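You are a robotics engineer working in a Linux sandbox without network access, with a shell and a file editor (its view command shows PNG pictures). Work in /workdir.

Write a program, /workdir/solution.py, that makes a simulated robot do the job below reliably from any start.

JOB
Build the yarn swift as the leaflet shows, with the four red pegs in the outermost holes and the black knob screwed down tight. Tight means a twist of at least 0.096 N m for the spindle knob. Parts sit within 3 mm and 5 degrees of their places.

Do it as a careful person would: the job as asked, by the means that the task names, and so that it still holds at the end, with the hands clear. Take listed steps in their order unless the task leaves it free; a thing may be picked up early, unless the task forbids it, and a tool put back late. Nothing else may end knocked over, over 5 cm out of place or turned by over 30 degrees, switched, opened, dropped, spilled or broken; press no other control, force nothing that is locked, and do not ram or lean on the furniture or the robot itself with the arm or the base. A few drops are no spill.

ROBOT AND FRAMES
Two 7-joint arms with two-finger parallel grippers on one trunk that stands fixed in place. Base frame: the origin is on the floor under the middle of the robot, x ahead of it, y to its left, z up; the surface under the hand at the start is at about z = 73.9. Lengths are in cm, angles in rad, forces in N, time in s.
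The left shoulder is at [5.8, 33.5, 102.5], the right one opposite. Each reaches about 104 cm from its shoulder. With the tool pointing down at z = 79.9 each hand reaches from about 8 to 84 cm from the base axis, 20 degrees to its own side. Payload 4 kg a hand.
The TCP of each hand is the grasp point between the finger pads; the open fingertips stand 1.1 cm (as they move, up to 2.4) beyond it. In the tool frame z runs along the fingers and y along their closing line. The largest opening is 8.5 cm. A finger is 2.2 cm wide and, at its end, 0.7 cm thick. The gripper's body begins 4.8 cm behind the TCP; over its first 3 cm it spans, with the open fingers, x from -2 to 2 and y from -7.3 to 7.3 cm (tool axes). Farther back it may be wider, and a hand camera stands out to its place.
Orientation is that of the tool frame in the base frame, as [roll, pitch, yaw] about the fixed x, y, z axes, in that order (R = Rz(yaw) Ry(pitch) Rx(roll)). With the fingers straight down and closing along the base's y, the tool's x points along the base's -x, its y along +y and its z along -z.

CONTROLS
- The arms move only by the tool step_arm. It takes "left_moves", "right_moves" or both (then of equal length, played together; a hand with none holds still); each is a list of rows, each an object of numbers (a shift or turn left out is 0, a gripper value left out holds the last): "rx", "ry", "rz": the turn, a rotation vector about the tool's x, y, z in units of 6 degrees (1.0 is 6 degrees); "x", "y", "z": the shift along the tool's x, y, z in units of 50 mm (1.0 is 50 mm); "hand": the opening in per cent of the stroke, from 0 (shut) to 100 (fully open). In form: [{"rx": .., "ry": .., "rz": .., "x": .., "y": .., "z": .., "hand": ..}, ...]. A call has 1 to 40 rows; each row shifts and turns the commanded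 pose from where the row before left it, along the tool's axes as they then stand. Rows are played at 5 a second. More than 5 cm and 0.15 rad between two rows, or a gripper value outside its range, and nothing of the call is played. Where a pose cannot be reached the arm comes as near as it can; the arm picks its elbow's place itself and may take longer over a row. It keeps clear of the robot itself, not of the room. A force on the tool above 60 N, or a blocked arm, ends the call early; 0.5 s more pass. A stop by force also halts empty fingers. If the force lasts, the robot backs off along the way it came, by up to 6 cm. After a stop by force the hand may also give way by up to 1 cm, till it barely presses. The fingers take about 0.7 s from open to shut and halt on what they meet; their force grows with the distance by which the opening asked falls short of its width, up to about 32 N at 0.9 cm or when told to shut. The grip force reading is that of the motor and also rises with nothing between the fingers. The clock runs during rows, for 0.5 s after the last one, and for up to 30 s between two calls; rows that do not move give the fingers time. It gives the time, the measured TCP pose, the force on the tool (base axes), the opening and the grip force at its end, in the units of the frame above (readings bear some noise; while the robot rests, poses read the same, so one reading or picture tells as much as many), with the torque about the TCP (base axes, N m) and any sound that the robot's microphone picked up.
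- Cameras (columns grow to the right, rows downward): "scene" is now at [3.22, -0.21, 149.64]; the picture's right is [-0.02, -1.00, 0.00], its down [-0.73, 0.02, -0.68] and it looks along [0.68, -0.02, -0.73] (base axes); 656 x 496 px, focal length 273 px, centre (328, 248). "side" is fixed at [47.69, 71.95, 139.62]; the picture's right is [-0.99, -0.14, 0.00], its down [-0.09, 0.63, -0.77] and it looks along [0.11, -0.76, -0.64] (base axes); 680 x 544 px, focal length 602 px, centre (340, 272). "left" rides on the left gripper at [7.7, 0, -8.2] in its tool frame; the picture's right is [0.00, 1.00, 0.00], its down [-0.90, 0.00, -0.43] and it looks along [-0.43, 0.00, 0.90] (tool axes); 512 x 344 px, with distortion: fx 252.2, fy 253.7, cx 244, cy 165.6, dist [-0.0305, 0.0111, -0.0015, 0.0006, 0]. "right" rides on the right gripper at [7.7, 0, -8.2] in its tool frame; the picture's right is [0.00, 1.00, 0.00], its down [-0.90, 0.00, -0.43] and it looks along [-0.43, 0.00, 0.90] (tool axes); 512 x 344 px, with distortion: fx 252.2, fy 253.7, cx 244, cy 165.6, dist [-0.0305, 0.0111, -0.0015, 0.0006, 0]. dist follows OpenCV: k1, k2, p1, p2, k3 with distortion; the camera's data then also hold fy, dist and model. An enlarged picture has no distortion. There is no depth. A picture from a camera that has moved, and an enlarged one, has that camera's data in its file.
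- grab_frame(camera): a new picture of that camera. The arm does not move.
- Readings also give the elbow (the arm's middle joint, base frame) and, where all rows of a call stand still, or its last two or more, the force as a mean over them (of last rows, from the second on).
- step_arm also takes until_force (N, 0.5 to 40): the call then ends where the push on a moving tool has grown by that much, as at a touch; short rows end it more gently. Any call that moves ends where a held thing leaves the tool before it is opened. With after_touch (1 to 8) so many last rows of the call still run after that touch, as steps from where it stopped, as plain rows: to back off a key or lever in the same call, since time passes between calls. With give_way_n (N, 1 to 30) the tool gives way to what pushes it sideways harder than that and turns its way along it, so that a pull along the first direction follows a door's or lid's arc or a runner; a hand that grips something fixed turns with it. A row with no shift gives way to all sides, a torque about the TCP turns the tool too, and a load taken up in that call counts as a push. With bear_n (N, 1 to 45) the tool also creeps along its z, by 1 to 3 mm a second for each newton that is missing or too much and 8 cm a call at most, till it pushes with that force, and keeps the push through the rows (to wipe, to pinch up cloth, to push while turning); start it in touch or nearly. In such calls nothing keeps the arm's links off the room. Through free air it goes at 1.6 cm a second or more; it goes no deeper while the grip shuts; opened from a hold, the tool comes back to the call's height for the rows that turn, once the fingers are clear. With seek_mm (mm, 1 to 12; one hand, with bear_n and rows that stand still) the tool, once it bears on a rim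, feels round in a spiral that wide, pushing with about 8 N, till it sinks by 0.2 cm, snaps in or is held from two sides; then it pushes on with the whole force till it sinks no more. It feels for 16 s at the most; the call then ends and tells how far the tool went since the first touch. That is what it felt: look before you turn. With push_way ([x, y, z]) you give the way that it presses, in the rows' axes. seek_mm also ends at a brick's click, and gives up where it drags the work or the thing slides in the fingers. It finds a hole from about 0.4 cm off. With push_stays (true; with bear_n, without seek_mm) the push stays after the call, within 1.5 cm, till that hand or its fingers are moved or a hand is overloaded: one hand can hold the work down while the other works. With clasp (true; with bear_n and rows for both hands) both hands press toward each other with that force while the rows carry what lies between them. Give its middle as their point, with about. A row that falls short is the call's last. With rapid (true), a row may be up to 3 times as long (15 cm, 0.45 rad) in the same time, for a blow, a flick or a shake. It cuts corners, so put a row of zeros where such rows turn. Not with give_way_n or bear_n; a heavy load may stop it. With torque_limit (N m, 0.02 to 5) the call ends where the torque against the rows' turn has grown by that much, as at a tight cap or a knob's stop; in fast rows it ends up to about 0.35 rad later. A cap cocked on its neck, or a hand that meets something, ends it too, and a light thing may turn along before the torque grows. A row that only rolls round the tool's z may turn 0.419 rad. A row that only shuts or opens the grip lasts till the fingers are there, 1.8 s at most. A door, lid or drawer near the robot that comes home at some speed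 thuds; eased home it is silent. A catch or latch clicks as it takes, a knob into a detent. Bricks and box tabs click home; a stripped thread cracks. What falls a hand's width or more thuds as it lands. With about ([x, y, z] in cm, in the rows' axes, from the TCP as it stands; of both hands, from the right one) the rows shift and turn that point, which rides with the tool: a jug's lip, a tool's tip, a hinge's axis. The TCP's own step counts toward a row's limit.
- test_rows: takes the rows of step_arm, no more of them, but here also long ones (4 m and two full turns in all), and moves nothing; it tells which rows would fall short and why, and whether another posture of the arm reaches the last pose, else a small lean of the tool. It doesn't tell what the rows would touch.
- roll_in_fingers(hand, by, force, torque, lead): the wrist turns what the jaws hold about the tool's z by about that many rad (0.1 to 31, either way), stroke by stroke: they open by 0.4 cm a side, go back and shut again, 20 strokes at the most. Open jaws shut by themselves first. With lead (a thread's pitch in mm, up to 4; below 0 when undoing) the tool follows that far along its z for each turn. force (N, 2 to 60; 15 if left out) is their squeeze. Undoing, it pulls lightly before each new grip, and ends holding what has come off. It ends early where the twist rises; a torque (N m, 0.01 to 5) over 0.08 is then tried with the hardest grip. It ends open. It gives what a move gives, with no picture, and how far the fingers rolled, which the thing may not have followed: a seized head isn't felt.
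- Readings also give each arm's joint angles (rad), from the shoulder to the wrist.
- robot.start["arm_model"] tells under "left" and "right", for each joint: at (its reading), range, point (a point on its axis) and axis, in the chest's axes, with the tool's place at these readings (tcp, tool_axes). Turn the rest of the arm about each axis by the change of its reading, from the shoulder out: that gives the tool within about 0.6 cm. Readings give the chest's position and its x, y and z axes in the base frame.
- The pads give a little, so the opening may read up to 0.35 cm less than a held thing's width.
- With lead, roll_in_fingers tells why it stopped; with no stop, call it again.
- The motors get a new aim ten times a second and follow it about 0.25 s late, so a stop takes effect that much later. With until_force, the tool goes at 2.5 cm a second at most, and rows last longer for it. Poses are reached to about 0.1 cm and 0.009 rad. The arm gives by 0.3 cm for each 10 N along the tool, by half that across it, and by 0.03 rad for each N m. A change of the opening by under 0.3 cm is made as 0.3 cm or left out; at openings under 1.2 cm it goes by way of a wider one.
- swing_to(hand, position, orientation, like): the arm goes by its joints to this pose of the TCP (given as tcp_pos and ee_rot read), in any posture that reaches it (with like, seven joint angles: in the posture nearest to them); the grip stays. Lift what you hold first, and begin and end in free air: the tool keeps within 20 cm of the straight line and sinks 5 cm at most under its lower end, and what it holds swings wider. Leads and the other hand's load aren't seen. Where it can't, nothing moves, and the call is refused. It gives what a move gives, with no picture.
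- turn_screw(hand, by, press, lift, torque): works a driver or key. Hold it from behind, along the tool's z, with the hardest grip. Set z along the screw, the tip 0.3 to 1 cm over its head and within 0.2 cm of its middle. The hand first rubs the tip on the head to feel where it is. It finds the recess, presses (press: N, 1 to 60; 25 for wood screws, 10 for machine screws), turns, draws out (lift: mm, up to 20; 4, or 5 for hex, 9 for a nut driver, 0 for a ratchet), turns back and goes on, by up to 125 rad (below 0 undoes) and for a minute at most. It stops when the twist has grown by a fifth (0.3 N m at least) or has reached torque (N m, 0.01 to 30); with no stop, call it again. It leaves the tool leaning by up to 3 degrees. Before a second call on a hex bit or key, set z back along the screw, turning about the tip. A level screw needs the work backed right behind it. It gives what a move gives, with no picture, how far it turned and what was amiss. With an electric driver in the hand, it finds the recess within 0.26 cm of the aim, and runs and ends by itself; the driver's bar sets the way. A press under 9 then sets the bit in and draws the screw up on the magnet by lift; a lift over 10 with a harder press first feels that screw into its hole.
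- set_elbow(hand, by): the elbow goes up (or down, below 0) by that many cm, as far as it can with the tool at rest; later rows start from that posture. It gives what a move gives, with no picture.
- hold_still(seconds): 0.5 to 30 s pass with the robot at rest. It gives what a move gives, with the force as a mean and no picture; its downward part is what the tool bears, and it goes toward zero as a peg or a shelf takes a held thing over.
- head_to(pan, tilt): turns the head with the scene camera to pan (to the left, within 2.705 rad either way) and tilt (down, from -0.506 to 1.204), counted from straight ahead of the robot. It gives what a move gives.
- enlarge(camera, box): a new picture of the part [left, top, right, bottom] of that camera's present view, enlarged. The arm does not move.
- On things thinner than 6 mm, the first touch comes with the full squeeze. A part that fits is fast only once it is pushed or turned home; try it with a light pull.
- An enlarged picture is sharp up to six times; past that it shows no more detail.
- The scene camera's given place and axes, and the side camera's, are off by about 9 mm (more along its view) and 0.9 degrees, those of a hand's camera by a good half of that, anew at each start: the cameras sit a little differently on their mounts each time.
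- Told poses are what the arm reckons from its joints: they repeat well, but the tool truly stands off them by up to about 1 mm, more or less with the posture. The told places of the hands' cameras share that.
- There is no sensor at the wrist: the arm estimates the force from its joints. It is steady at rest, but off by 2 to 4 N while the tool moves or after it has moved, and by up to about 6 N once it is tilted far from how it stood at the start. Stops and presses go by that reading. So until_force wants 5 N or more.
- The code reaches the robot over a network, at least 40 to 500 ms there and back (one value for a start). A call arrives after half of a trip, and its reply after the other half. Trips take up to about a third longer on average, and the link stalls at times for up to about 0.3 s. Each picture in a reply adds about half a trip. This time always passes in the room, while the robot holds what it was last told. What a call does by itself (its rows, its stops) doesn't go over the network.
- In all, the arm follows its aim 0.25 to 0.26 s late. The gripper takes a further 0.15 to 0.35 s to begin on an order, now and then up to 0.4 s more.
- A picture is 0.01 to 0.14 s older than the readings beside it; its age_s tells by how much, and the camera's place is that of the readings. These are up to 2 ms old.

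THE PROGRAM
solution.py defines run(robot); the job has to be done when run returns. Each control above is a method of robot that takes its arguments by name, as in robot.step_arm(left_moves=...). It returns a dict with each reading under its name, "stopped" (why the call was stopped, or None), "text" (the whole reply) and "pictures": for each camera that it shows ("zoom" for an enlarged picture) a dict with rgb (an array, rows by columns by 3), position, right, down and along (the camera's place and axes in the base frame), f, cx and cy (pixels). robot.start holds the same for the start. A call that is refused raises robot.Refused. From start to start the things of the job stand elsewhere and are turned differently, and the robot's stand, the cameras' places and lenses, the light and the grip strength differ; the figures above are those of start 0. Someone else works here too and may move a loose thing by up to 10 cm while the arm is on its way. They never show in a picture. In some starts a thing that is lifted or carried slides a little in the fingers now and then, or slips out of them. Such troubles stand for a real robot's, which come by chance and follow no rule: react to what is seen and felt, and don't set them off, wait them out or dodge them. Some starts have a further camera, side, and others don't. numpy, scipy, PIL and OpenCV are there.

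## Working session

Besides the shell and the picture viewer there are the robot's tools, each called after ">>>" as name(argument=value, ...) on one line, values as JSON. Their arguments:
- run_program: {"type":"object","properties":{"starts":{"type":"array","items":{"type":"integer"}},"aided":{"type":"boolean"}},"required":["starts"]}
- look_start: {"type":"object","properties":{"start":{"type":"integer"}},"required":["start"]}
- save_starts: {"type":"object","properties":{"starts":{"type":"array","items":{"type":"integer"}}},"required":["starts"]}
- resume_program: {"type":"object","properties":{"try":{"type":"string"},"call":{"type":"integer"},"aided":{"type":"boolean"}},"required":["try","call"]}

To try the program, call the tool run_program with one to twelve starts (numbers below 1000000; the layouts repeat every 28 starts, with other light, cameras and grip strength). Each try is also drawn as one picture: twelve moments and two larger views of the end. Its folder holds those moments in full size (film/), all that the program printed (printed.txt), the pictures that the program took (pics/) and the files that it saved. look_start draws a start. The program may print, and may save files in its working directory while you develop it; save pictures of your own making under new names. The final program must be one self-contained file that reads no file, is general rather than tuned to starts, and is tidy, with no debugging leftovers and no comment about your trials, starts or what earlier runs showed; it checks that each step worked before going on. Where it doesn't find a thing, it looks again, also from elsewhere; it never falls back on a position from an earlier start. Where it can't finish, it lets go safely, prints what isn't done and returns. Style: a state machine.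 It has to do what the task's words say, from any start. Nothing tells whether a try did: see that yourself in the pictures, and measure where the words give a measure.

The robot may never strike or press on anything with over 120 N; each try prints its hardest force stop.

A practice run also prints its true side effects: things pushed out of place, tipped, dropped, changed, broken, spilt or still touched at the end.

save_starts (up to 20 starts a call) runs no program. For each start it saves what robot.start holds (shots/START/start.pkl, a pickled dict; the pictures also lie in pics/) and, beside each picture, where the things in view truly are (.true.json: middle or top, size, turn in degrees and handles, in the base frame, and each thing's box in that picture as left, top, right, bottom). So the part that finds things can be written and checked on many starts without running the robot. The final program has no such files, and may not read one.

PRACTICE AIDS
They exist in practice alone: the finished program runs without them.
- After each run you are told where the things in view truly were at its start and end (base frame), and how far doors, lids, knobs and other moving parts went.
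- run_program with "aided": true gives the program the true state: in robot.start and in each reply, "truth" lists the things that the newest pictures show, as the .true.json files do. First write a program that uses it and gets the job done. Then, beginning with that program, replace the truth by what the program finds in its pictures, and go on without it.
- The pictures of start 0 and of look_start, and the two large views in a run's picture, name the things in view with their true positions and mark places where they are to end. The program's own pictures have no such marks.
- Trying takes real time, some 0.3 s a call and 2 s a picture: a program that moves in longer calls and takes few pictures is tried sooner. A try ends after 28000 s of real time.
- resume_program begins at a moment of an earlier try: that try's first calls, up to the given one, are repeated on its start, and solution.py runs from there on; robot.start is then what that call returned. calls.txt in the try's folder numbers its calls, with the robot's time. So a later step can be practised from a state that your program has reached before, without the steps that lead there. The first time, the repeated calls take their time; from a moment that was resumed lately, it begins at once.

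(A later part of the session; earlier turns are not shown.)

```bash
cd /workdir; cat src/k_job.py
```

```text
# ---------------------------------------------------------------- the job

MAT_HEIGHT = 74.5  # a first guess, until the hand cameras have measured it
KNOB_TORQUES = (0.15, 0.15, 0.15, 0.15, 0.11)  # N m for each bout of turning; less at last, if the foot turns along
HEADROOM = 19  # at this height over the mat a hand is clear of all parts
MOST_ENTRIES, MOST_STEPS, MOST_SETBACKS = 7, 40, 25


class State(enum.Enum):
    CALIBRATE, SURVEY, CHOOSE, FETCH, LINE_UP, INSERT, SEAT, VERIFY, TIGHTEN, END = range(10)
    DETOUR, PUSH, TURN_OVER, SET_DOWN, RECOVER = range(10, 15)


class Builder:
    """The state machine: each state is the method of its name, which returns the next state."""

    def __init__(self, robot):
        self.robot, self.head = robot, Camera(robot, "scene")
        self.arms = [Arm(robot, "left"), Arm(robot, "right")]
        self.scene, self.calibrated = Scene(None), False
        self.arm, self.name = self.arms[0], "foot"  # the hand at work and its part
        self.spot = None  # that part's goal on the mat, if it is not to go on its seat yet
        self.unchecked, self.checked = set(), set()  # seats that need a close look, and that have just had one
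        self.fetches, self.entries = 0, 0  # tries at bringing that part, and at getting it into its seat
        self.watcher, self.steps, self.setbacks = None, 0, 0

    def run(self):
        state = State.CALIBRATE
        while state is not State.END and self.setbacks <= MOST_SETBACKS and self.steps <= MOST_STEPS:
            try:
                state = getattr(self, state.name.lower())()
            except (Setback, self.robot.Refused) as trouble:
                print(f"{state.name.lower()}: {trouble}")
                state, self.setbacks = State.RECOVER, self.setbacks + 1
        self.stand_down()
        undone = [f"seating the {name}" for name in self.scene.waiting()]
        undone += [] if self.scene.tight else ["tightening the knob"]
        print("Not done: " + ", ".join(undone) if undone else "The yarn swift is built.")

    # ------------------------------------------------------------ states

    def calibrate(self):
        """Measures the cameras' errors, the kit's scale and the mat's height on the two arms of the kit."""
        self.rest()
        self.robot.head_to(pan=(0.0, 0.15, -0.15)[self.setbacks % 3], tilt=(0.85, 0.65)[self.setbacks % 2])
        self.head.error = np.eye(4)
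        whole = self.head.look()
        self.scene = Scene(Tray(whole, MAT_HEIGHT))
        rough = [bar.at(pose(whole.on_plane(whole.project(bar.place), MAT_HEIGHT), turn(UP * bar.heading)))
                 for bar in self.bars_from_afar(whole)]
        bars = [self.calibrate_arm(arm, bar) for arm, bar in zip(self.arms, rough)]
        scale, height = np.mean([(bar.scale, bar.place[2]) for bar in bars], axis=0)
        self.scene.scale = scale
        self.rest()
        whole = self.head.look()
        calibrate_head(whole, self.bars_from_afar(whole), bars)
        self.scene, self.calibrated = Scene(Tray(whole, height), scale, bars), True
        return State.SURVEY

    def survey(self):
        """With the hands clear, looks whether all is as it was left, and searches for what is missing."""
        self.rest()
        whole = self.head.look()
        with contextlib.suppress(Setback):  # a tray that is partly hidden is taken to be where it was
            self.scene.note_tray(Tray(whole, self.scene.tray.centre[2]))
        if "pale" in self.scene.seated:
            self.find_cross(whole)
        else:
            self.confirm("foot")
            self.look_for(["foot"], self.head, whole)
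        scene, tray = self.scene, self.scene.tray
        for name in SEATS:
            if name not in self.unchecked | self.checked:
                self.confirm(name)
        if self.unchecked and "foot" in scene.loose:
            self.arm, self.name, self.spot = self.arms[self.setbacks % 2], min(self.unchecked), None
            return State.VERIFY
        self.look_for(scene.missing(), self.head, whole)
        across, swing = tray.half[1] * level(tray.heading + np.pi / 2), (0, 50, -50, 100, -100)[self.setbacks % 5]
        for arm, side in itertools.product(self.arms, (0.15, 0.75)):
            if scene.missing() and self.aim(arm, tray.centre + arm.sign * side * across, swing * DEG, -25 * DEG, 38):
                self.look_for(scene.missing(), arm.camera, arm.camera.look())
        self.rest()
        if scene.missing():
            raise Setback("not found: " + ", ".join(scene.missing()))
        return State.CHOOSE

    def choose(self):
        """Settles the next step, in the leaflet's order."""
        scene, foot, self.spot = self.scene, self.scene.loose["foot"], None
        self.steps, self.checked = self.steps + 1, set()
        if not scene.seated:
            spot = best_spot(self.arms, scene.tray, foot, scene.things("foot"))
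            if length(spot - foot.place) > 1 or not foot.upright:
                self.name, self.spot = "foot", foot.at(pose(spot))
                return State.FETCH
        if "knob" in scene.seated and not scene.tight:
            self.name = "knob"
            return State.TIGHTEN
        if not scene.waiting():
            return State.END
        self.name = scene.waiting()[0]
        if self.name == "pale":
            scene.cross_heading = best_cross(self.arms, scene.tray, foot.place, scene.scale, scene.things())[1]
        if kind_of(self.name) == "peg":
            self.pair_peg_and_hole()
        return State.FETCH if self.route().way() else State.DETOUR

    def detour(self):
        """Looks closely at a part that no hand can take straight to its seat, and settles how to get it there."""
        part = self.scene.loose[self.name]
        self.arm = self.nearest_arm(part.middle)
        for swing, lean in ((0, -20), (60, -10), (-60, -10), (0, -40)):
            if (self.aim(self.arm, part.middle, swing * DEG, lean * DEG, 28)
                    and self.arm.camera.look().shows(part.shape, self.scene.things(self.name)).mean() > 0.5):
                self.sight()
                break
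        self.rest()
        if self.route().way():
            return State.FETCH
        self.spot = self.route().stopover()
        return State.FETCH if self.spot else State.PUSH

    def push(self):
        """Makes room round a part that no hand can take: turns the cross, or slides the part away."""
        push = self.route().push(self.steps)
        self.arm, stances = push.stroke(self.arms)
        self.arm.grip(0)
        self.travel(self.arm, stances[0].shifted(UP * 4))
        self.reach_for(stances[0])
        self.scene = push.scenes[-1]
        self.arm.move(*stances, stances[-2], step=0.35, touch=12)
        self.travel(self.arm, self.arm.stance.shifted(UP * 7))
        return State.SURVEY

    def fetch(self):
        """Goes over the part, looks until it is seen to keep still, and takes it."""
        self.fetches, self.entries = self.fetches + 1, 0
        for _ in range(6):
            before = self.scene.loose[self.name]
            self.arm, grasp = self.best_grasp()
            self.arm.grip(opening_for(before))
            self.travel(self.arm, grasp.shifted(UP * 7))
            part = self.sight()
            turned = min(nearest(part.headings() - grasp.heading, 0), key=abs)
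            if length(part.middle - before.middle) < 0.3 and abs(turned) < 0.2 and part.axis @ before.axis > 0.98:
                break
        else:
            raise Setback(f"the {self.name} does not keep still")
        arm = self.arm
        place = part.middle + turn(UP * turned) @ (grasp.place - before.middle)
        self.reach_for(Stance(place, grasp.heading + turned, grasp.lean))
        if isinstance(part, Bar):  # a grip would not tell that an arm was moved along its length
            sure(fit(part, [arm.camera.look()], [0.2] * 3, [DEG] * 3, hidden_by=self.scene.things(self.name)))
        arm.take(part)
        self.scene.forget(self.name)
        arm.check_load()
        if part.kind == "peg" and part.upright:
            self.gauge_tilt()
        return State.TURN_OVER if part.overturned else State.SET_DOWN if self.spot else State.LINE_UP

    def turn_over(self):
        """Passes an overturned arm of the kit to the other hand, which takes it from another side."""
        giver, taker, self.spot = self.arm, self.free_arm(), None
        meeting = np.array([60.0, 0.0, self.scene.tray.centre[2] + HEADROOM])
        self.travel(giver, giver.stance.at_least(meeting[2] - 6))
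        self.travel(giver, Stance(meeting, np.pi, giver.stance.lean))
        self.measure_load()
        along, bank = giver.held.pose[:3, 0], giver.sign * (45 if abs(giver.load.axis[1]) > 0.7 else 90) * DEG
        spin = turn(-AHEAD * bank) @ turn(np.cross(along, AHEAD * np.sign(along[0])))
        giver.move(Stance.of(pose(meeting, spin @ giver.tool[:3, :3]), np.pi))
        grasp = Stance(giver.held.middle - AHEAD * BAR_GRIP, np.pi, 0.0, bank)
        grasp = grasp.advanced(GRIPS[self.name][2] - fingertip(BAR_WIDTH))
        taker.grip(opening_for(giver.load) + 1)
        taker.move(grasp.advanced(-14), step=4.0)
        taker.move(grasp, step=0.5, touch=12)
        taker.take(giver.held)
        self.arm, other = (taker, giver) if taker.holds() else (giver, taker)
        other.load = None
        other.grip(opening_for(self.arm.load))
        other.move(other.stance.advanced(-14))
        self.rest(but=self.arm)
        self.arm.move(Stance(meeting, np.pi - self.arm.sign * np.pi / 2, 0.0))
        view = self.head.look(self.arm.held.shape)
        self.arm.held = sure(settle(self.arm.held, [view], 0.3, self.arm.camera.hidden_by))
        if self.arm.held.overturned:
            raise Setback(f"the {self.name} arm is not yet right side up")
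        return State.LINE_UP

    def set_down(self):
        """Carries the load to its spot on the mat and lets go."""
        self.travel(self.arm, self.best_placing())
        with contextlib.suppress(Setback):  # a load that is not seen clearly is set down as it was reckoned
            self.measure_load()
        stance = self.best_placing()
        self.travel(self.arm, stance)
        self.arm.move(stance, step=0.3, touch=8)
        self.let_go()
        self.sight()
        self.fetches = 0
        return State.SURVEY

    def line_up(self):
        """Carries the load to its seat and, seen from above and from the side, holds it just over the mouth."""
        self.entries += 1
        if self.entries > MOST_ENTRIES:
            raise Setback(f"the {self.name} does not go in")
        arm, stance = self.arm, self.best_placing()
        over = stance.shifted(UP * (SEATS[self.name].depth + 1.2))
        self.travel(arm, self.clear_of_hole(over) if arm.load.kind == "peg" else over)
        self.watcher = watcher = self.post_watcher()
        watcher.agree_on(self.measure(watcher.base))
        for gap in (1.2, 0.35):
            goal = self.goal()
            stance = Planner.placing(arm, arm.load, goal.moved(watcher.mouth - goal.place), stance.heading)
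            arm.move(stance.at_least(arm.stance.place[2]), stance.shifted(UP * gap), step=0.7)
            watcher.follow()
        if arm.load.kind == "peg":
            arm.align(watcher.axis)
            watcher.follow()
        other_aim = 0.06 * level(self.entries * np.pi / 2) * (self.entries > 2)
        for _ in range(10):
            if arm.trim(watcher.aside + other_aim):
                watcher.follow()
        return State.INSERT

    def insert(self):
        """Lowers the load a millimetre at a time until it is seen to go in; from a rim it backs off."""
        watcher = self.watcher
        lowered, step = watcher.entered, 0.1
        while step > 0 or lowered > -0.3:
            self.arm.nudge(-UP * step)
            watcher.follow()
            lowered += step
            if watcher.entered > 0.3:
                return State.SEAT
            if watcher.pressed > 0.06 or lowered - watcher.entered > 0.3:
                step = -0.2
        return State.LINE_UP

    def seat(self):
        """Sets the load home and lets go."""
        depth = SEATS[self.name].depth * self.scene.scale
        if self.arm.load.kind != "peg":
            self.slide_down_spindle(depth)
        elif not self.sink_peg(depth):
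            return State.LINE_UP
        self.unchecked.add(self.name)
        self.let_go()
        self.fetches = 0
        return State.VERIFY

    def verify(self):
        """Looks closely whether a part sits on its seat."""
        scene, name, goal = self.scene, self.name, self.goal()
        height = self.post_watcher().height_of(goal)
        self.unchecked.remove(name)
        if height < np.inf:
            self.checked.add(name)
            scene.forget(name)
            scene.loose[name] = goal.moved(UP * height)
        elif goal.kind == "peg":
            scene.forget(name)
        if height > 0.25:
            raise Setback(f"the {name} is not seated")
        scene.note_seated(name)
        return State.SURVEY

    def tighten(self):
        """Screws the knob down until the twist rises, and looks whether it went down."""
        scene = self.scene
        self.arm = arm = self.nearest_arm(self.goal().place)

        def grasp():
            return self.planner(self.goal()).grasp(arm, arm.inward(self.goal().place), 0, self.goal())

        self.rest(but=arm)
        arm.grip(opening_for(self.goal()))
        self.travel(arm, grasp().shifted(UP * 5))
        scene.loose["foot"] = sure(settle(scene.loose["foot"], [arm.camera.look()], 0.4, scene.things("foot"), 0.1))
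        self.reach_for(grasp())
        for torque in KNOB_TORQUES:
            stopped = arm.read(self.robot.roll_in_fingers(hand=arm.side, by=31, force=15, torque=torque,
                                                          lead=10 * THREAD_PITCH))["stopped"]
            if stopped:
                break
        self.travel(arm, grasp().shifted(UP * 8))
        height = self.post_watcher().height_of(self.goal())
        if not height < 0.25:
            scene.forget("knob")
        if not (height < -THREAD_LENGTH / 2 and "twist" in (stopped or "")):
            raise Setback("the knob is not tight")
        scene.tight = True
        return State.SURVEY

    def recover(self):
        """After a setback: sets a load down, or notes its loss, and begins anew from what is seen."""
        arm = self.arm
        arm.wait(1.5)
        self.rest(but=arm)
        if arm.load and not self.spot:
            if arm.holds():
                self.spot = next(filter(self.placings, self.scene.spots(self.name, arm.held.place)), None)
                if self.spot:
                    return State.SET_DOWN
            elif length((arm.held.place - self.goal().place)[:2]) < 1.5:
                self.unchecked.add(self.name)
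        if arm.load:
            self.put_down()
            if self.name not in self.unchecked:
                self.scene.forget(self.name)
        return State.SURVEY if self.calibrated else State.CALIBRATE
< truncated lines 315-319 >
... self.arm.load:
                self.put_down()
            self.rest()
        except (Setback, self.robot.Refused) as trouble:
            print(f"The hands may not be clear: {trouble}")

    # ------------------------------------------------------------ choosing

    def goal(self):
        """The part at work, posed where it is to go."""
        return self.spot or self.scene.goal(self.name)

    def free_arm(self):
        return self.arms[self.arm is self.arms[0]]

    def nearest_arm(self, point):
        return min(self.arms, key=lambda arm: arm.span(point))

    def planner(self, part):
        return Planner(self.scene.obstacles(self.name), part)

    def route(self):
        return Route(self.arms, self.scene, self.name, self.spot)

    def placings(self, goal):
        return self.planner(goal).placings(self.arm, self.arm.load, goal, self.arm.stance.heading)

    def best_grasp(self):
        """The best way to take the part; another one each time once that has failed twice."""
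        way = self.route().way(skip=3 * max(0, self.fetches - 2) % 10)
        if not way:
            raise Setback(f"no hand can take the {self.name} where it is to go")
        self.rest(but=way[0])
        return way

    def best_placing(self):
        for _, stance in self.placings(self.goal())[:8]:
            if self.arm.can_pass(stance.shifted(UP * 6), stance):
                return stance
        raise Setback(f"the hand cannot set the {self.name} down")

    def clear_of_hole(self, over):
        """A stance beyond the hole, in which the peg does not hide it from the hand's camera."""
        arm, rim = self.arm, self.goal().world(ring(1.1, TENON, 12))
        for ahead in np.arange(1.5 + 6 * abs(over.lean), 14):
            stance = over.shifted(1.3 * UP + ahead * level(over.heading))
            if not arm.load.hides(arm.mount[:3, 3], carried(np.linalg.inv(stance.tool), rim)).any():
                break
        return stance

    def pair_peg_and_hole(self):
        """Takes the farther hole of an arm first, so that no peg is reached over, and the easiest peg for it."""
        scene, loose, waiting = self.scene, self.scene.loose, self.scene.waiting()
        arm = self.nearest_arm(loose[self.name].place)
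        holes = [name for name in waiting if SEATS[name].base == SEATS[self.name].base]
        self.name = max(holes, key=lambda name: arm.span(scene.on_seat(name).place))
        peg = min(waiting, key=lambda name: Route(self.arms, scene, name, self.goal()).cost())
        loose[self.name], loose[peg] = loose[peg], loose[self.name]

    # ------------------------------------------------------------ moving

    def travel(self, arm, goal):
        """Goes up, across and down, no higher than things on the way require; stays clear above the goal."""
        hand = np.vstack([gripper_skin(arm.opening)] + ([arm.load.shape] if arm.load else []))
        margin, obstacles = 1.2 if isinstance(arm.load, Turned) else 2.2, self.scene.obstacles()

        def clear_height(stance):
            rise = obstacles.rise(carried(stance.tool, hand), margin)
            return stance.place[2] + rise if rise else 0

        height = max(map(clear_height, [arm.stance, *arm.stance.way_to(goal, 1.5, 0.07)]))
        if arm.load and height > arm.stance.place[2]:
            arm.move(arm.stance.at_least(min(height, arm.stance.place[2] + 2)), step=0.15)
        legs = arm.raised(arm.stance, height), arm.raised(goal, height), goal.at_least(clear_height(goal))
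        for stance, touch in zip(legs, (None, None, 12 if arm.load else None)):
            if length(np.subtract(stance.tool, arm.tool)).max() > 0.1:
                arm.move(stance, step=2.5 if arm.load else 4.0, touch=touch)

    def reach_for(self, grasp):
        arm = self.arm
        arm.move(grasp.at_least(arm.stance.place[2] - 1), grasp, step=0.5, touch=12)
        if length(arm.stance.place - grasp.place) > 0.5:
            raise Setback(f"the hand met something above the {self.name}")

    def slide_down_spindle(self, depth):
        """Goes down, and a little to each side where the load catches on the end of the thread."""
        arm = self.arm
        home = arm.stance.shifted(UP * (self.watcher.entered - depth))
        for attempt in range(12):
            there = home.shifted(0.1 * level(attempt * 135 * DEG) * (attempt > 0))
            caught = arm.move(there.at_least(arm.stance.place[2] - 0.1), there, step=0.5, touch=8 + attempt)
            if not caught or arm.stance.place[2] - home.place[2] < (0.12 if attempt < 3 else 0.3):
                return
        raise Setback(f"the {self.name} sticks on the spindle")

    def sink_peg(self, depth):
        """Lowers a peg in line with its hole till it just bears on the level arm; False if it does not get there."""
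        watcher = self.watcher
        for attempt in range(35):
            gap, pressed = depth - watcher.entered, watcher.pressed
            if pressed > -0.1 and gap < (0.1 + 0.008 * attempt if pressed > 0.04 else -0.1):
                self.arm.nudge(UP * 0.1 * (pressed > 0.06))
                return True
            if watcher.entered < 0.1:
                break
            step = -0.1 if pressed > 0.15 else 0.2 if gap - pressed > 0.25 else 0.1
            aside = watcher.aside * (pressed > 0.04 or length(watcher.aside) > 0.06) / 2
            self.arm.align(watcher.axis, aside - UP * step)
            watcher.follow()
        return False

    def put_down(self):
        """Lowers the load, if it is still there, onto whatever is under it, and lets go."""
        arm = self.arm
        if arm.holds():
            drop = (arm.held.shape[:, 2] - self.scene.obstacles().ground(arm.held.shape)).min()
            arm.play(arm.rows([arm.stance.shifted(-UP * max(drop, 0))], 0.5, 0.13), touch=8)
        self.let_go()

    def let_go(self):
        """Opens the fingers and rises off the part."""
        self.scene.loose[self.name] = self.arm.held
        self.arm.release()
        self.travel(self.arm, self.arm.stance.shifted(UP * 8))

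    def rest(self, but=None):
        mat = self.scene.tray.centre[2] if self.scene.tray else MAT_HEIGHT
        for arm in self.arms:
            if arm is not but and length(arm.stance.place - arm.rest.place) > 3:
                arm.retire(mat + HEADROOM)

    def aim(self, arm, point, swing, lean, distance):
        """Points the hand's camera at a point from well above all parts; False if the arm cannot."""
        heading, height = arm.inward(point) + swing, self.scene.tray.centre[2] + (HEADROOM if self.calibrated else 13)
        stances = (arm.standing(point - tool_axes(heading, lean) @ carried(arm.mount, UP * distance), heading, lean)
                   .at_least(height) for lean in np.arange(lean, 1, 2 * DEG))
        stance = next((stance for stance in stances if arm.bend(stance) > arm.LEAST_BEND), None)
        self.rest(but=arm)
        if not (stance and arm.reaches(stance, 0) and arm.can_pass(stance)):
            return False
        arm.move(stance, step=4.0)
        return True

    def post_watcher(self):
        """Sends the free hand to where it sees the seat from the side, across the line of the other's sight."""
        arm, seat, scene = self.arm, SEATS[self.name], self.scene
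        free, mouth = self.free_arm(), seat.mouth(scene.part(seat.base))
        stances = lookouts(free, mouth, arm.stance.heading, scene.tray, scene.things(self.name))
        stance = next(filter(free.can_pass, stances[:12]), None)
        if not stance:
            raise Setback(f"the {free.side} hand finds no place to watch from")
        free.grip(WIDE_OPEN)
        self.travel(free, stance)
        return Watcher(free.camera, arm, scene, self.name)

    # ------------------------------------------------------------ looking

    def bars_from_afar(self, whole):
        """The two bars as they fit the uncalibrated head's pictures, from left to right."""
        bars = []
        for kind in ("pale", "dark"):
            for middle, heading in patches(kind, whole, self.scene.tray, [], 3):
                bar = Bar(kind, pose(middle - UP * PATCHES[kind][2], turn(UP * heading)), self.scene.scale)
                view = self.head.look(bar.shape)
                bar = fit_whole_bar(bar, view, (0.7, 0.7, 2.5), view.frame[:3, :3])
                if bar.quality > SURE:
                    bars.append(bar)
                    break
            else:
                raise Setback(f"the {kind} arm is not in sight")
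        return sorted(bars, key=lambda bar: -bar.place[1])

    def calibrate_arm(self, arm, rough):
        """Looks at a bar from several sides, which gives the camera's error and the bar's place and scale."""
        arm.camera.error = np.eye(4)
        self.aim(arm, rough.middle, nearest(rough.heading + np.pi / 2 - arm.inward(rough.middle), 0, np.pi),
                 -20 * DEG, 38)
        view = arm.camera.look()
        first = sure(fit_whole_bar(rough, view, (0.8, 1.5, 1.3), rough.pose[:3, :3]))
        seen = [Edges(first, view, ()).match(0.06)]
        bar = first = first.at(pose(first.place, turn(UP * first.heading)))
        end = min(Bar.holes[[1, 4]], key=lambda hole: abs(arm.span(bar.world(hole)) - 45))
        for point, swing, lean in ((end, 0, -35), (end, -100, 0), (end, 0, 12), (end, 100, 0), (end * 0, 0, -15)):
            if self.aim(arm, bar.world(point), swing * DEG, lean * DEG, 23):
                view = arm.camera.look(around(bar.world(point), 5))
                sighting = fit(bar, [view], (0.8, 0.8, 1), np.array([0.7, 0.7, 1.5]) * DEG, about=bar.world(point))
                if sighting.quality > SURE:
                    seen.append(Edges(sighting, view, ()).match(0.06))
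                    bar = calibrate_hand(arm.camera, seen, first)
        if len(seen) < 5 or bar.quality < 0.7:
            raise Setback(f"the {arm.side} camera's views of the {bar.kind} arm do not agree")
        return bar

    def confirm(self, name):
        """Looks with the head whether a loose part is still there, or whether a peg stands in its hole."""
        scene = self.scene
        if name in scene.loose or kind_of(name) == "peg" and scene.tight:
            part, others = scene.loose.get(name) or scene.on_seat(name), scene.things(name)
            view = self.head.look(part.shape)
            seen = settle(part, [view], 0.5, others, 0.2 if name in scene.loose else 0.5)
            if seen.quality < SURE:
                if name in scene.seated:
                    self.unchecked.add(name)
                elif view.shows(part.shape, others).mean() > 0.4:
                    scene.forget(name)
            elif name not in scene.loose:
                scene.note_seated(name)
            elif length(seen.middle - part.middle) > 0.6:
                scene.loose[name] = scene.tray.surfaced(seen, view.eye)

    def find_cross(self, whole):
        """Looks with the head where the swift stands, how its arms have turned, and whether the dark one is tipped."""
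        hub = self.scene.part("pale").place

        def sighting(scene, name, shift, tilt):
            bar, view = scene.part(name), self.head.look(scene.part("pale").world(ring(BAR_LENGTH / 2, BAR_HEIGHT)))
            return fit(bar, [view], (shift, shift / 2, 0.25), np.array(tilt) * DEG, bar.pose[:3, :3],
                       hidden_by=scene.things(name))

        def guesses():
            yield hub, self.scene.cross_heading, 0.5
            for spot, heading in patches("pale", whole, self.scene.tray, [], 3):
                yield hub, heading, 0.5
                yield whole.on_plane(whole.project(spot), hub[2] + BAR_HEIGHT), heading, 2.0

        pale = sure(likeliest(sighting(self.scene.with_cross(place, heading), "pale", shift, (0.5, 1, 3))
                              for place, heading, shift in guesses()))
        self.scene = self.scene.with_cross(pale.place, pale.heading)
        if self.scene.tight:
            dark = sighting(self.scene, "dark", 0.4, (0.3, 2.5, 1))
            self.scene.dark_tip = -np.arcsin(dark.pose[2, 0]) if dark.quality > SURE else self.scene.dark_tip

    def look_for(self, names, camera, whole):
        scene = self.scene
        for name in names:
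            if name in scene.missing():
                part = search(camera, whole, kind_of(name), scene)
                scene.loose.update({name: part} if part else {})
        scene.note_block()

    def sight(self):
        """Measures the part at work from where the hand stands, and follows it if it was moved."""
        scene, camera = self.scene, self.arm.camera
        part = scene.loose.pop(self.name)
        views = [camera.look(), camera.look(part.close_up)]
        seen = settle(part, views, 0.6, scene.things(), 0.5)
        if seen.quality < SURE:
            seen = search(camera, views[0], part.kind, scene)
        if not seen:
            scene.doubted.append(part.middle)
            raise Setback(f"the {self.name} is not where it was")
        scene.loose[self.name] = scene.tray.surfaced(seen, views[0].eye)
        return scene.loose[self.name]

    def sight_load(self):
        """The load as the hand's own camera sees it, and the views."""
        arm, held = self.arm, self.arm.held
        views = [arm.camera.look(), arm.camera.look(held.world(held.focus))]
        tipped = 1 if held.kind in ("collar", "knob") else 4
        return sure(likeliest(fit(held, views, (0.25 * play, 0.1, 0.3 * play),
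                                  np.array([0.5, tipped * play, 0.7]) * DEG, arm.tool[:3, :3],
                                  arm.stance.place, self.scene.things()) for play in (1, 3))), views

    def gauge_tilt(self):
        """Just lifts a peg that stood plumb, and learns from it by how much the camera misjudges its tilt."""
        arm = self.arm
        arm.move(arm.stance.shifted(UP * 1.5), step=0.15)
        spin = np.cross(self.sight_load()[0].axis, arm.held.axis)
        arm.tilt_error = spin @ arm.tool[:3, :3] if length(spin) < CLEAR_TILT else None

    def measure_load(self):
        """Measures how the load sits in the fingers; returns the views."""
        arm, (seen, views) = self.arm, self.sight_load()
        if arm.tilt_error is not None:
            seen = seen.moved(spin=turn(arm.tool[:3, :3] @ arm.tilt_error), about=seen.world(UP * TENON))
        arm.note_load(seen, arm.FINEST_TILT)
        return views

    def measure(self, base):
        """Measures the load and, in the same pictures, the base that it is to go on; returns the base."""
        seat = SEATS[self.name]
        views = [*self.measure_load(), self.arm.camera.look(around(seat.mouth(base), 2))]
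        tilt = np.array([0.3, 0.3, 1]) * DEG * isinstance(base, Bar)
        return sure(fit(base, views, (0.4, 0.4, 0.15), tilt, about=seat.mouth(base),
                        hidden_by=[self.arm.held, *self.scene.things(seat.base)]))


def run(robot):
    Builder(robot).run()
```

```bash
cd /workdir; cat src/f_arm.py src/j_watch.py
```

```text
# ---------------------------------------------------------------- the arms

class Stance(NamedTuple):
    """A pose of the tool; unless it is banked, its fingers close along a level line."""
    place: np.ndarray
    heading: float
    lean: float
    bank: float = 0.0

    @classmethod
    def of(cls, tool, near_heading):
        return cls(tool[:3, 3], nearest(bearing(-tool[:3, 0]), near_heading), -np.arcsin(tool[2, 0]),
                   np.arctan2(-tool[2, 1], -tool[2, 2]))

    @property
    def tool(self):
        return pose(self.place, tool_axes(self.heading, self.lean) @ turn(AHEAD * self.bank))

    def shifted(self, by):
        return self._replace(place=self.place + by)

    def advanced(self, by):
        return self.shifted(self.tool[:3, 2] * by)

    def at_least(self, height):
        return self.shifted(UP * max(0, height - self.place[2]))

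    def way_to(self, goal, step, swing):
        turned = length(np.subtract(goal[1:], self[1:]))
        count = int(max(length(goal.place - self.place) / step, turned / swing)) + 1
        return [Stance(*(a + (b - a) * k / count for a, b in zip(self, goal))) for k in range(1, count + 1)]


def row(shift=np.zeros(3), spin=np.zeros(3)):
    return dict(zip(("x", "y", "z", "rx", "ry", "rz"), np.r_[shift / 5, spin / (6 * DEG)].tolist()))


class Arm:
    """One arm with its camera; `load` is the part that it holds, posed in the tool's frame."""
    UPPER_ARM, FOREARM, HAND = 42.1, 31.45, 31.0
    REACH, ROLL, LEAST_BEND, MOST_BEND = 71.0, 130 * DEG, 15 * DEG, 110 * DEG
    FINEST_SHIFT, FINEST_TILT = 0.075, 0.4 * DEG  # poses are reached only to about a millimetre and half a degree

    def __init__(self, robot, side):
        self.robot, self.side, self.sign = robot, side, 1 if side == "left" else -1
        self.shoulder = np.array([6.0, 33.3 * self.sign, 102.5])
        self.rest = Stance(np.array([30.0, 55.0 * self.sign, 105.0]), np.pi + self.sign * 20 * DEG, 0.0)
        self.camera, self.mount, self.load = Camera(robot, side), None, None
        self.tilt_error = None  # the turn by which the camera misjudges the held peg, if that is known
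        self.read(robot.start)

    def read(self, reply):
        place, angles, self.opening, joints = (np.array(reply[f"{self.side}_{name}"], float)
                                               for name in ("tcp_pos", "ee_rot", "width", "joint angles"))
        tool = pose(place, Rotation.from_euler("xyz", angles).as_matrix())
        flipped = abs(joints[4]) > np.pi / 2
        self.twisted = flipped or abs(joints[2]) > 2
        self.stance = Stance.of(tool, self.inward(place) - self.sign * joints[6] * (not flipped))
        self.mount = seen_from(tool, self.camera.told) if self.mount is None else self.mount
        self.camera.told = tool @ self.mount
        self.camera.hidden_by = [Fingers(tool, self.opening)]
        return reply

    @property
    def tool(self):
        """The tool's pose by the last reading or, more finely, by the last picture of the hand's camera."""
        return self.camera.told @ np.linalg.inv(self.mount)

    @property
    def held(self):
        return self.load.at(self.tool @ self.load.pose)

    @held.setter
    def held(self, part):
        self.load = part.at(seen_from(self.tool, part.pose))

    def span(self, point):
        return length((point - self.shoulder)[..., :2])

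    def inward(self, point):
        """The heading at which the wrist's roll is in the middle of its range."""
        return bearing(point - self.shoulder) + np.pi

    def standing(self, place, heading, lean):
        return Stance(place, nearest(heading, self.inward(place)), lean)

    def wrist(self, stance):
        """The wrist's place, from the shoulder."""
        return stance.place - self.HAND * stance.tool[:3, 2] - self.shoulder

    def stretch(self, stance):
        return length(self.wrist(stance))

    def bend(self, stance):
        """By how much the hand points lower than the forearm, with the elbow up."""
        wrist, stretch, fingers = self.wrist(stance), self.stretch(stance), stance.tool[:3, 2]
        cosine = (stretch ** 2 + self.FOREARM ** 2 - self.UPPER_ARM ** 2) / (2 * stretch * self.FOREARM)
        return np.arcsin(wrist[2] / stretch) + np.arcsin(np.clip(cosine, -1, 1)) + tipping(-fingers, bearing(wrist))

    def raised(self, stance, height):
        """The stance at this height at least, leaning back on the way up as far as the arm needs."""
        high = stance.at_least(height)
        leans = np.linspace(stance.lean, stance.lean - 2 * DEG * (high.place[2] - stance.place[2]), 8)
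        return next((option for option in (high._replace(lean=lean) for lean in leans)
                     if self.bend(option) < self.MOST_BEND and self.stretch(option) < self.REACH), high)

    def reaches(self, stance, rise=8.0):
        """Whether a stance is in easy reach; the limits are wider for a load, which never sits quite as planned."""
        slack = 1.02 if self.load else 1
        return (abs(stance.heading - self.inward(stance.place)) < self.ROLL * slack
                and self.stretch(stance) > 28 / slack and self.stretch(stance.shifted(UP * rise)) < self.REACH * slack)

    def rows(self, stances, step, swing):
        rows, tool = [], self.tool
        for start, end in zip((self.stance, *stances), stances):
            for stance in start.way_to(end, step, swing):
                change, tool = seen_from(tool, stance.tool), stance.tool
                rows.append(row(change[:3, 3], turn_vector(change[:3, :3])))
        return rows

    def can_pass(self, *stances):
        reply = self.robot.test_rows(**{f"{self.side}_moves": self.rows(stances, 12, 0.5)[:40]})
        return "every row is in reach" in reply["text"]

    def step(self, rows, **options):
        return self.read(self.robot.step_arm(**{f"{self.side}_moves": rows}, **options))["stopped"]

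    def play(self, rows, touch=None):
        """Plays the rows and comes to rest; with `touch` (N), returns True where it stopped at a contact."""
        rows = rows + [row()] * 3
        for first in range(0, len(rows), 40):
            stopped = self.step(rows[first:first + 40], **({"until_force": touch} if touch else {}))
            self.check_load()
            if stopped and touch:
                return True
            if stopped:
                raise Setback(f"the {self.side} arm was stopped: {stopped}")
        return False

    def move(self, *stances, step=3.0, touch=None):
        touched = self.play(self.rows(stances, step, 0.13), touch)
        if not touched and length(self.stance.place - stances[-1].place) > 1.2:
            raise Setback(f"the {self.side} arm fell short")
        return touched

    def retire(self, height):
        """Goes up and to rest, with its joints in their usual posture."""
        self.play(self.rows([self.raised(self.stance, height)], 3.0, 0.13))
        direct = self.can_pass(self.rest)
        if direct:
            self.move(self.rest, step=4.0)
        if self.twisted or not direct:
            self.untwist()
            self.move(self.rest, step=4.0)

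    def untwist(self):
        """Straightens the wrist, so that the joints can swing back while the hand hardly moves."""
        straight = Stance(self.shoulder + (45, 0, 14), np.pi, -65 * DEG)
        self.play(self.rows([self.stance._replace(place=straight.place), straight], 4.0, 0.13))
        self.read(self.robot.swing_to(hand=self.side, position=straight.place.tolist(), like=[0, 0, 0, 2, 0, 0, 0],
                                      orientation=Rotation.from_matrix(straight.tool[:3, :3]).as_euler("xyz").tolist()))

    def nudge(self, shift=np.zeros(3), spin=np.zeros(3)):
        """A small step that leaves the rest of the commanded pose just as it is."""
        self.play([row(shift @ self.tool[:3, :3], spin @ self.tool[:3, :3])])

    def align(self, axis, shift=np.zeros(3)):
        """A small step that also tilts the load about its lower end, if it is out of line with the axis."""
        spin = np.cross(self.held.axis, axis)
        spin *= length(spin) > self.FINEST_TILT
        self.nudge(shift + np.cross(spin, self.tool[:3, 3] - self.held.place), spin)

    def trim(self, aside):
        """Moves the load's lower end sideways, a peg's the last bit by a slight tilt; False if it is there."""
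        if length(aside) > self.FINEST_SHIFT:
            self.nudge(aside)
        elif length(aside) > 0.03 and self.load.kind == "peg":
            self.nudge(spin=np.cross(aside, UP) / (self.tool[2, 3] - self.held.place[2]))
        else:
            return False
        return True

    def grip(self, *openings):
        if abs(self.opening - openings[-1]) > 0.3:
            self.step([{"hand": 100 * opening / WIDE_OPEN} for opening in openings])

    def take(self, part):
        self.grip(0)
        self.held, self.tilt_error = part.gripped(self.tool), None

    def release(self):
        """Opens the fingers a little, so that the load settles between them, and then as far as it needs."""
        wide, self.load = opening_for(self.load) - 0.4, None
        self.grip(*[min(self.opening + 0.2, wide)] * 6, wide)

    def note_load(self, seen, least_tilt):
        """Takes the load to sit as it was seen, but keeps a peg's tilt unless that seems to differ by this much."""
        spin = np.cross(seen.axis, self.held.axis)
        slight = seen.kind == "peg" and length(spin) < least_tilt
        self.held = seen.moved(spin=turn(spin * slight), about=seen.world(UP * TENON))

    def holds(self):
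        width = BAR_HEIGHT if abs(self.load.axis[1]) > 0.7 else GRIPS[self.load.kind][1]
        return abs(self.opening - width * self.load.scale) < 0.5

    def check_load(self):
        if self.load and not self.holds():
            raise Setback(f"the {self.load.kind} is not in the hand")

    def wait(self, seconds):
        self.read(self.robot.hold_still(seconds=seconds))


# ---------------------------------------------------------------- watching a part go in

CLEAR_TILT = 2 * DEG  # no camera misjudges a peg's tilt by this much


class Watcher:
    """The free hand's camera, standing to one side, where it sees how high the arm's load is over its seat."""

    def __init__(self, camera, arm, scene, name):
        self.camera, self.arm, self.seat, self.bias = camera, arm, SEATS[name], np.zeros(3)
        self.base, self.others = scene.part(self.seat.base), scene.things(name, self.seat.base)
        self.on_base = seen_from(self.base.pose, scene.on_seat(name).pose)
        views = [self.look(self.base.shape), self.look(around(self.mouth, 4))]
        tilt = np.array([1, 2, 1.5] if isinstance(self.base, Bar) else [0.3, 0.3, 0]) * DEG
        self.base = sure(fit(self.base, views, [0.4] * 3, tilt, self.base.pose[:3, :3],
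                             hidden_by=[arm.held if arm.load else scene.on_seat(name)]))
        self.outward = self.base.pose[:3, 0] * self.seat.place[0] * self.base.scale
        self.level = self.mouth[2] - self.outward[2] * (self.outward[2] > 0.12)  # a peg may tip the other end up

    @property
    def mouth(self):
        return self.seat.mouth(self.base)

    @property
    def axis(self):
        """The way that the seat points: up, or a little inward on the raised end of a bar."""
        return UP + self.outward * min(self.pressed + 0.1, 0) / HOLE_PLACES[-1] ** 2

    @property
    def aside(self):
        """The level way from the load's lower end to the seat's axis."""
        return (self.mouth - self.axis * max(self.entered, 0) - self.arm.held.place) * (1, 1, 0)

    @property
    def entered(self):
        return self.mouth[2] - self.arm.held.place[2]

    @property
    def pressed(self):
        """How far the mouth lies under its height on a level base."""
        return self.level + self.bias[2] - self.mouth[2]

    def look(self, points):
        view = self.camera.look(points - self.bias)
        view.told = pose(self.bias) @ view.told
        view.hidden_by = view.hidden_by + self.arm.camera.hidden_by + self.others
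        return view

    def agree_on(self, base):
        """From now on sees the seat just where another camera has measured it."""
        shift = self.seat.mouth(base) - self.mouth
        self.base, self.bias = self.base.moved(shift), self.bias + shift

    def follow(self):
        """Measures a base that may tip anew, and the load as far as it is in sight."""
        arm, base = self.arm, self.base
        own_eye, view, held = arm.camera.look().eye, self.look(around(self.mouth + 2 * UP, 3.5)), arm.held
        if isinstance(base, Bar):
            self.base = sure(likeliest(fit(base, [view], [0.03] * 3, np.array([0.3, 0.7, 0.2]) * play * DEG,
                                           base.pose[:3, :3], hidden_by=[held], tries=play) for play in (1, 3)))
        own_sight = tool_axes(arm.stance.heading, -tipping(own_eye - held.middle, arm.stance.heading))
        free = self.entered < 0.5
        tilt = np.array([0.3, 3, 0.3]) * DEG * (held.kind != "peg" or self.entered < -0.2)
        seen = fit(held, [view], (0.12, 0.02, 0.3 if free else 0.01), tilt, own_sight, hidden_by=[self.base],
                   tries=int(free))
        if seen.quality > SURE:
            arm.note_load(seen, arm.FINEST_TILT if arm.tilt_error is None else CLEAR_TILT)

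    def height_of(self, part):
        """How far over its seat a part that was let go is seen to stand; infinite if it is not there."""
        goal = part.at(self.base.pose @ self.on_base)
        tilt = np.array([1, 1, 1.5]) * DEG * isinstance(part, Bar) + np.array([1, 1, 0]) * DEG * (part.kind == "peg")
        seen = fit(goal, [self.look(goal.close_up)], (0.08, 0.08, 0.5), tilt, about=goal.place,
                   hidden_by=[self.base.moved(-0.35 * UP)])
        miss = seen.place - goal.place
        return miss[2] if seen.quality > seen.likely and length(miss[:2]) < 0.4 else np.inf
```

View /workdir/runs/043_start242/film.png

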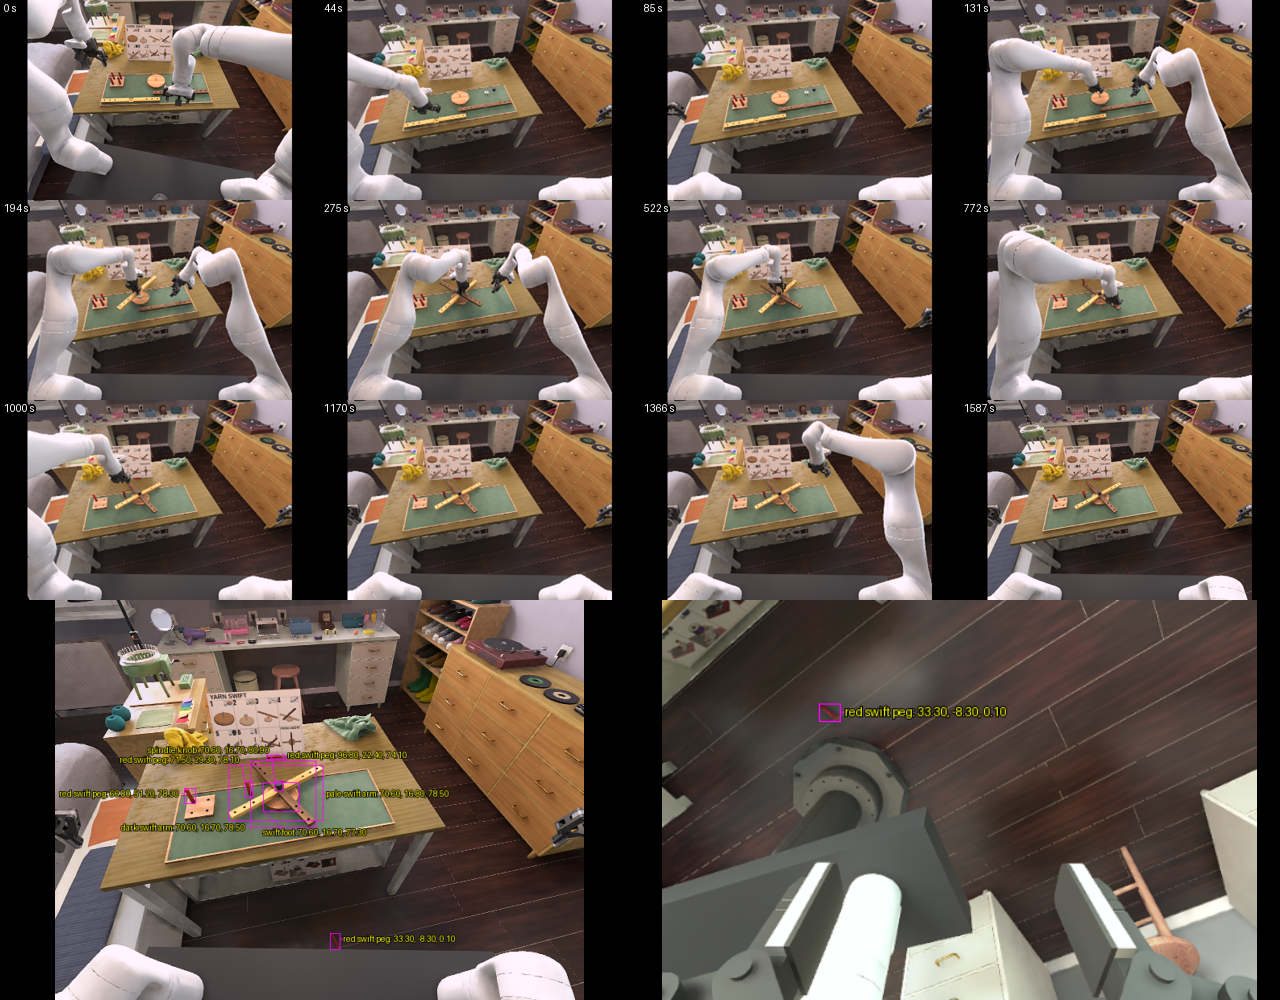

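```bash
cd /workdir; r=runs/043_start242; grep -n roll_in $r/calls.txt; awk '$1>=395 && $1<=560' $r/calls.txt | awk '{printf "%s:%s:%s  ", $1,$2,substr($4,1,5)} NR%8==0{print ""}'; ls $r/pics | grep png | sed -n '200,330p' | tr '\n' ' '; cat dev/mont.py; cat dev/dk.py
```

```text
349:349 461.1 s roll_in_fingers
350:350 522.2 s roll_in_fingers
351:351 583.7 s roll_in_fingers
352:352 623.0 s roll_in_fingers
395:680.8:step_  396:681.0:test_  397:685.6:step_  398:685.8:enlar  399:686.0:enlar  400:686.5:enlar  401:686.7:enlar  402:687.0:enlar  
403:690.3:step_  404:690.4:enlar  405:690.7:enlar  406:692.7:step_  407:692.8:enlar  408:693.0:enlar  409:694.6:step_  410:694.8:enlar  
411:695.0:enlar  412:696.6:step_  413:696.7:enlar  414:696.9:enlar  415:698.5:step_  416:698.7:enlar  417:698.9:enlar  418:700.5:step_  
419:700.6:enlar  420:700.8:enlar  421:702.4:step_  422:702.6:enlar  423:702.8:enlar  424:704.4:step_  425:704.5:enlar  426:704.7:enlar  
427:706.3:step_  428:706.5:enlar  429:706.7:enlar  430:708.3:step_  431:708.4:enlar  432:708.6:enlar  433:710.2:step_  434:710.4:enlar  
435:710.6:enlar  436:712.2:step_  437:712.3:enlar  438:712.5:enlar  439:714.1:step_  440:714.3:enlar  441:714.5:enlar  442:716.1:step_  
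443:716.2:enlar  444:716.4:enlar  445:718.0:step_  446:718.1:enlar  447:718.4:enlar  448:719.9:step_  449:720.1:enlar  450:720.3:enlar  
451:721.9:step_  452:724.3:step_  453:726.1:step_  454:726.3:test_  455:726.5:enlar  456:726.7:enlar  457:727.1:enlar  458:728.7:step_  
459:728.8:test_  460:733.0:step_  461:734.5:step_  462:734.6:test_  463:739.3:step_  464:739.4:enlar  465:740.2:enlar  466:740.5:enlar  
467:740.9:enlar  468:741.2:enlar  469:741.5:enlar  470:742.3:test_  471:742.5:test_  472:743.7:step_  473:747.0:step_  474:747.1:enlar  
475:747.4:enlar  476:747.8:test_  477:749.2:step_  478:750.7:step_  479:750.8:enlar  480:751.0:enlar  481:756.3:step_  482:757.5:step_  
483:761.0:step_  484:761.1:enlar  485:761.3:enlar  486:761.7:test_  487:765.7:step_  488:767.4:step_  489:772.0:step_  490:773.5:step_  
491:773.6:test_  492:777.5:step_  493:778.9:step_  494:779.0:enlar  495:779.3:enlar  496:779.7:enlar  497:779.9:enlar  498:780.2:enlar  
499:783.1:step_  500:783.3:enlar  501:783.5:enlar  502:785.5:step_  503:785.7:enlar  504:785.9:enlar  505:787.5:step_  506:787.6:enlar  
507:787.9:enlar  508:789.5:step_  509:789.6:enlar  510:789.8:enlar  511:791.4:step_  512:791.6:enlar  513:791.8:enlar  514:793.4:step_  
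515:793.5:enlar  516:793.7:enlar  517:795.4:step_  518:795.5:enlar  519:795.7:enlar  520:797.3:step_  521:797.5:enlar  522:797.7:enlar  
523:799.3:step_  524:799.4:enlar  525:799.6:enlar  526:801.2:step_  527:801.4:enlar  528:801.6:enlar  529:803.2:step_  530:803.3:enlar  
531:803.5:enlar  532:805.1:step_  533:805.3:enlar  534:805.5:enlar  535:807.1:step_  536:807.2:enlar  537:807.4:enlar  538:809.0:step_  
539:809.2:enlar  540:809.4:enlar  541:811.0:step_  542:811.1:enlar  543:811.3:enlar  544:812.9:step_  545:815.4:step_  546:817.2:step_  
547:817.4:test_  548:817.5:enlar  549:817.7:enlar  550:818.2:enlar  551:819.8:step_  552:819.9:test_  553:824.3:step_  554:826.2:step_  
555:826.3:test_  556:830.2:step_  557:830.3:enlar  558:831.1:enlar  559:831.5:enlar  560:831.9:enlar  127_zoom.png 1280_zoom.png 1286_zoom.png 1289_zoom.png 128_zoom.png 1290_zoom.png 1291_zoom.png 1292_zoom.png 135_zoom.png 136_zoom.png 137_zoom.png 146_zoom.png 147_zoom.png 148_zoom.png 149_zoom.png 150_zoom.png 151_zoom.png 152_zoom.png 153_zoom.png 154_zoom.png 158_zoom.png 159_zoom.png 162_zoom.png 173_zoom.png 174_zoom.png 175_zoom.png 176_zoom.png 177_zoom.png 180_zoom.png 181_zoom.png 183_zoom.png 184_zoom.png 186_zoom.png 187_zoom.png 189_zoom.png 190_zoom.png 192_zoom.png 193_zoom.png 195_zoom.png 196_zoom.png 199_zoom.png 200_zoom.png 202_zoom.png 203_zoom.png 205_zoom.png 206_zoom.png 215_zoom.png 216_zoom.png 217_zoom.png 225_zoom.png 226_zoom.png 227_zoom.png 228_zoom.png 229_zoom.png 230_zoom.png 231_zoom.png 232_zoom.png 238_zoom.png 239_zoom.png 241_zoom.png 251_zoom.png 252_zoom.png 253_zoom.png 254_zoom.png 255_zoom.png 257_zoom.png 258_zoom.png 260_zoom.png 261_zoom.png 264_zoom.png 265_zoom.png 267_zoom.png 268_zoom.png 270_zoom.png 271_zoom.png 273_zoom.png 274_zoom.png 276_zoom.png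 277_zoom.png 279_zoom.png 280_zoom.png 282_zoom.png 283_zoom.png 291_zoom.png 292_zoom.png 293_zoom.png 301_zoom.png 302_zoom.png 303_zoom.png 304_zoom.png 305_zoom.png 306_zoom.png 307_zoom.png 313_zoom.png 314_zoom.png 325_zoom.png 326_zoom.png 327_zoom.png 328_zoom.png 329_zoom.png 332_zoom.png 333_zoom.png 335_zoom.png 336_zoom.png 338_zoom.png 339_zoom.png 341_zoom.png 342_zoom.png 344_zoom.png 345_zoom.png 347_zoom.png 348_zoom.png 350_zoom.png 351_zoom.png 353_zoom.png 354_zoom.png 356_zoom.png 357_zoom.png 364_zoom.png 365_zoom.png 366_zoom.png 373_zoom.png 374_zoom.png 375_zoom.png 376_zoom.png 377_zoom.png 378_zoom.png 383_zoom.png 399_zoom.png 400_zoom.png 401_zoom.png import sys,glob,os
from PIL import Image, ImageDraw
out=sys.argv[1]; cols=int(sys.argv[2]); fs=sys.argv[3:]
ims=[Image.open(f).convert('RGB') for f in fs]
W=int(os.environ.get('W',512)); H=int(os.environ.get('H',W*344//512))
rows=(len(ims)+cols-1)//cols
M=Image.new('RGB',(cols*W,rows*H))
for i,(im,f) in enumerate(zip(ims,fs)):
    s=min(W/im.width,H/im.height)
    im=im.resize((int(im.width*s),int(im.height*s)),Image.LANCZOS) if s!=1 else im
    ImageDraw.Draw(im).text((3,3),'/'.join(f.split('/')[-3:]).replace('pics/',''),fill=(255,255,0))
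    M.paste(im,((i%cols)*W,(i//cols)*H))
M.save(out)
"""dk.py RUNS: state before/after every peg release"""
import sys,pickle,glob,numpy as np,re
for d in [d for a in sys.argv[1:] for d in sorted(glob.glob(f'/workdir/runs/{a}'))]:
    L=[]
    for f in sorted(glob.glob(d+'/log*.pkl')):
        for name,kw,q in pickle.load(open(f,'rb')):
            q.pop('pictures',None); L.append((name,kw,q))
    tr=open(d+'/trace.txt').read().split('\n'); ent=0; way=''
    for i,l in enumerate(tr):
        if 'FETCH peg' in l: ent=0
        if 'LINE_UP peg' in l: ent+=1
        if ' way [' in l: way=l
        if 'VERIFY peg' in l and 'SEAT' in [x for x in tr[:i] if x.startswith('[')][-1]:
            n=int(re.match(r' *\[(\d+)\]',way)[1])
            a=max(k for k in range(n) if L[k][0]=='step_arm'); b=min(k for k in range(n,len(L)) if L[k][0]=='step_arm' and 'hand' in list(L[k][1].values())[0][0])
            side='left' if 'left_moves' in L[b][1] else 'right'; tcp=np.array(L[b][2][side+'_tcp_pos'])
            def st(k):
                T=L[k][2]['truth']; p=min((t for t in T if 'swift peg' in t['name']),key=lambda t:np.linalg.norm(tcp-t['centre']))
                return p['centre'][2],p['tilt'],p['yaw'],[t['tilt'] for t in T if 'swift arm' in t['name']]
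            A,B=st(a),st(b)
            print(d.split('/')[-1][:3]+d.split('start')[-1].rjust(3),l.split('VERIFY')[1][:6],'ent',ent,f"lean {np.degrees(L[b][2][side+'_ee_rot'][1]):3.0f} dz {B[0]-A[0]:+.1f} tilt {A[1]}>{B[1]} dyaw {B[2]-A[2]:+3.0f} bars {A[3]}>{B[3]}",re.search(r'pressed.*?\]',way)[0])
```

```bash
cd /workdir; p=runs/043_start242/pics; W=400 H=300 python3 dev/mont.py dev/m.png 4 $p/{377,383,402,405,408,417,429,438,444,447,450,457,540,543,550,449}_zoom.png 2>&1 | tail -1; ls $p | grep -E '^(45[0-9])_'
```

```text
FileNotFoundError: [Errno 2] No such file or directory: 'runs/043_start242/pics/402_zoom.png'
450_zoom.json
450_zoom.png
452_zoom.json
452_zoom.png
453_zoom.json
453_zoom.png
455_zoom.json
455_zoom.png
456_zoom.json
456_zoom.png
458_zoom.json
458_zoom.png
459_zoom.json
459_zoom.png
```

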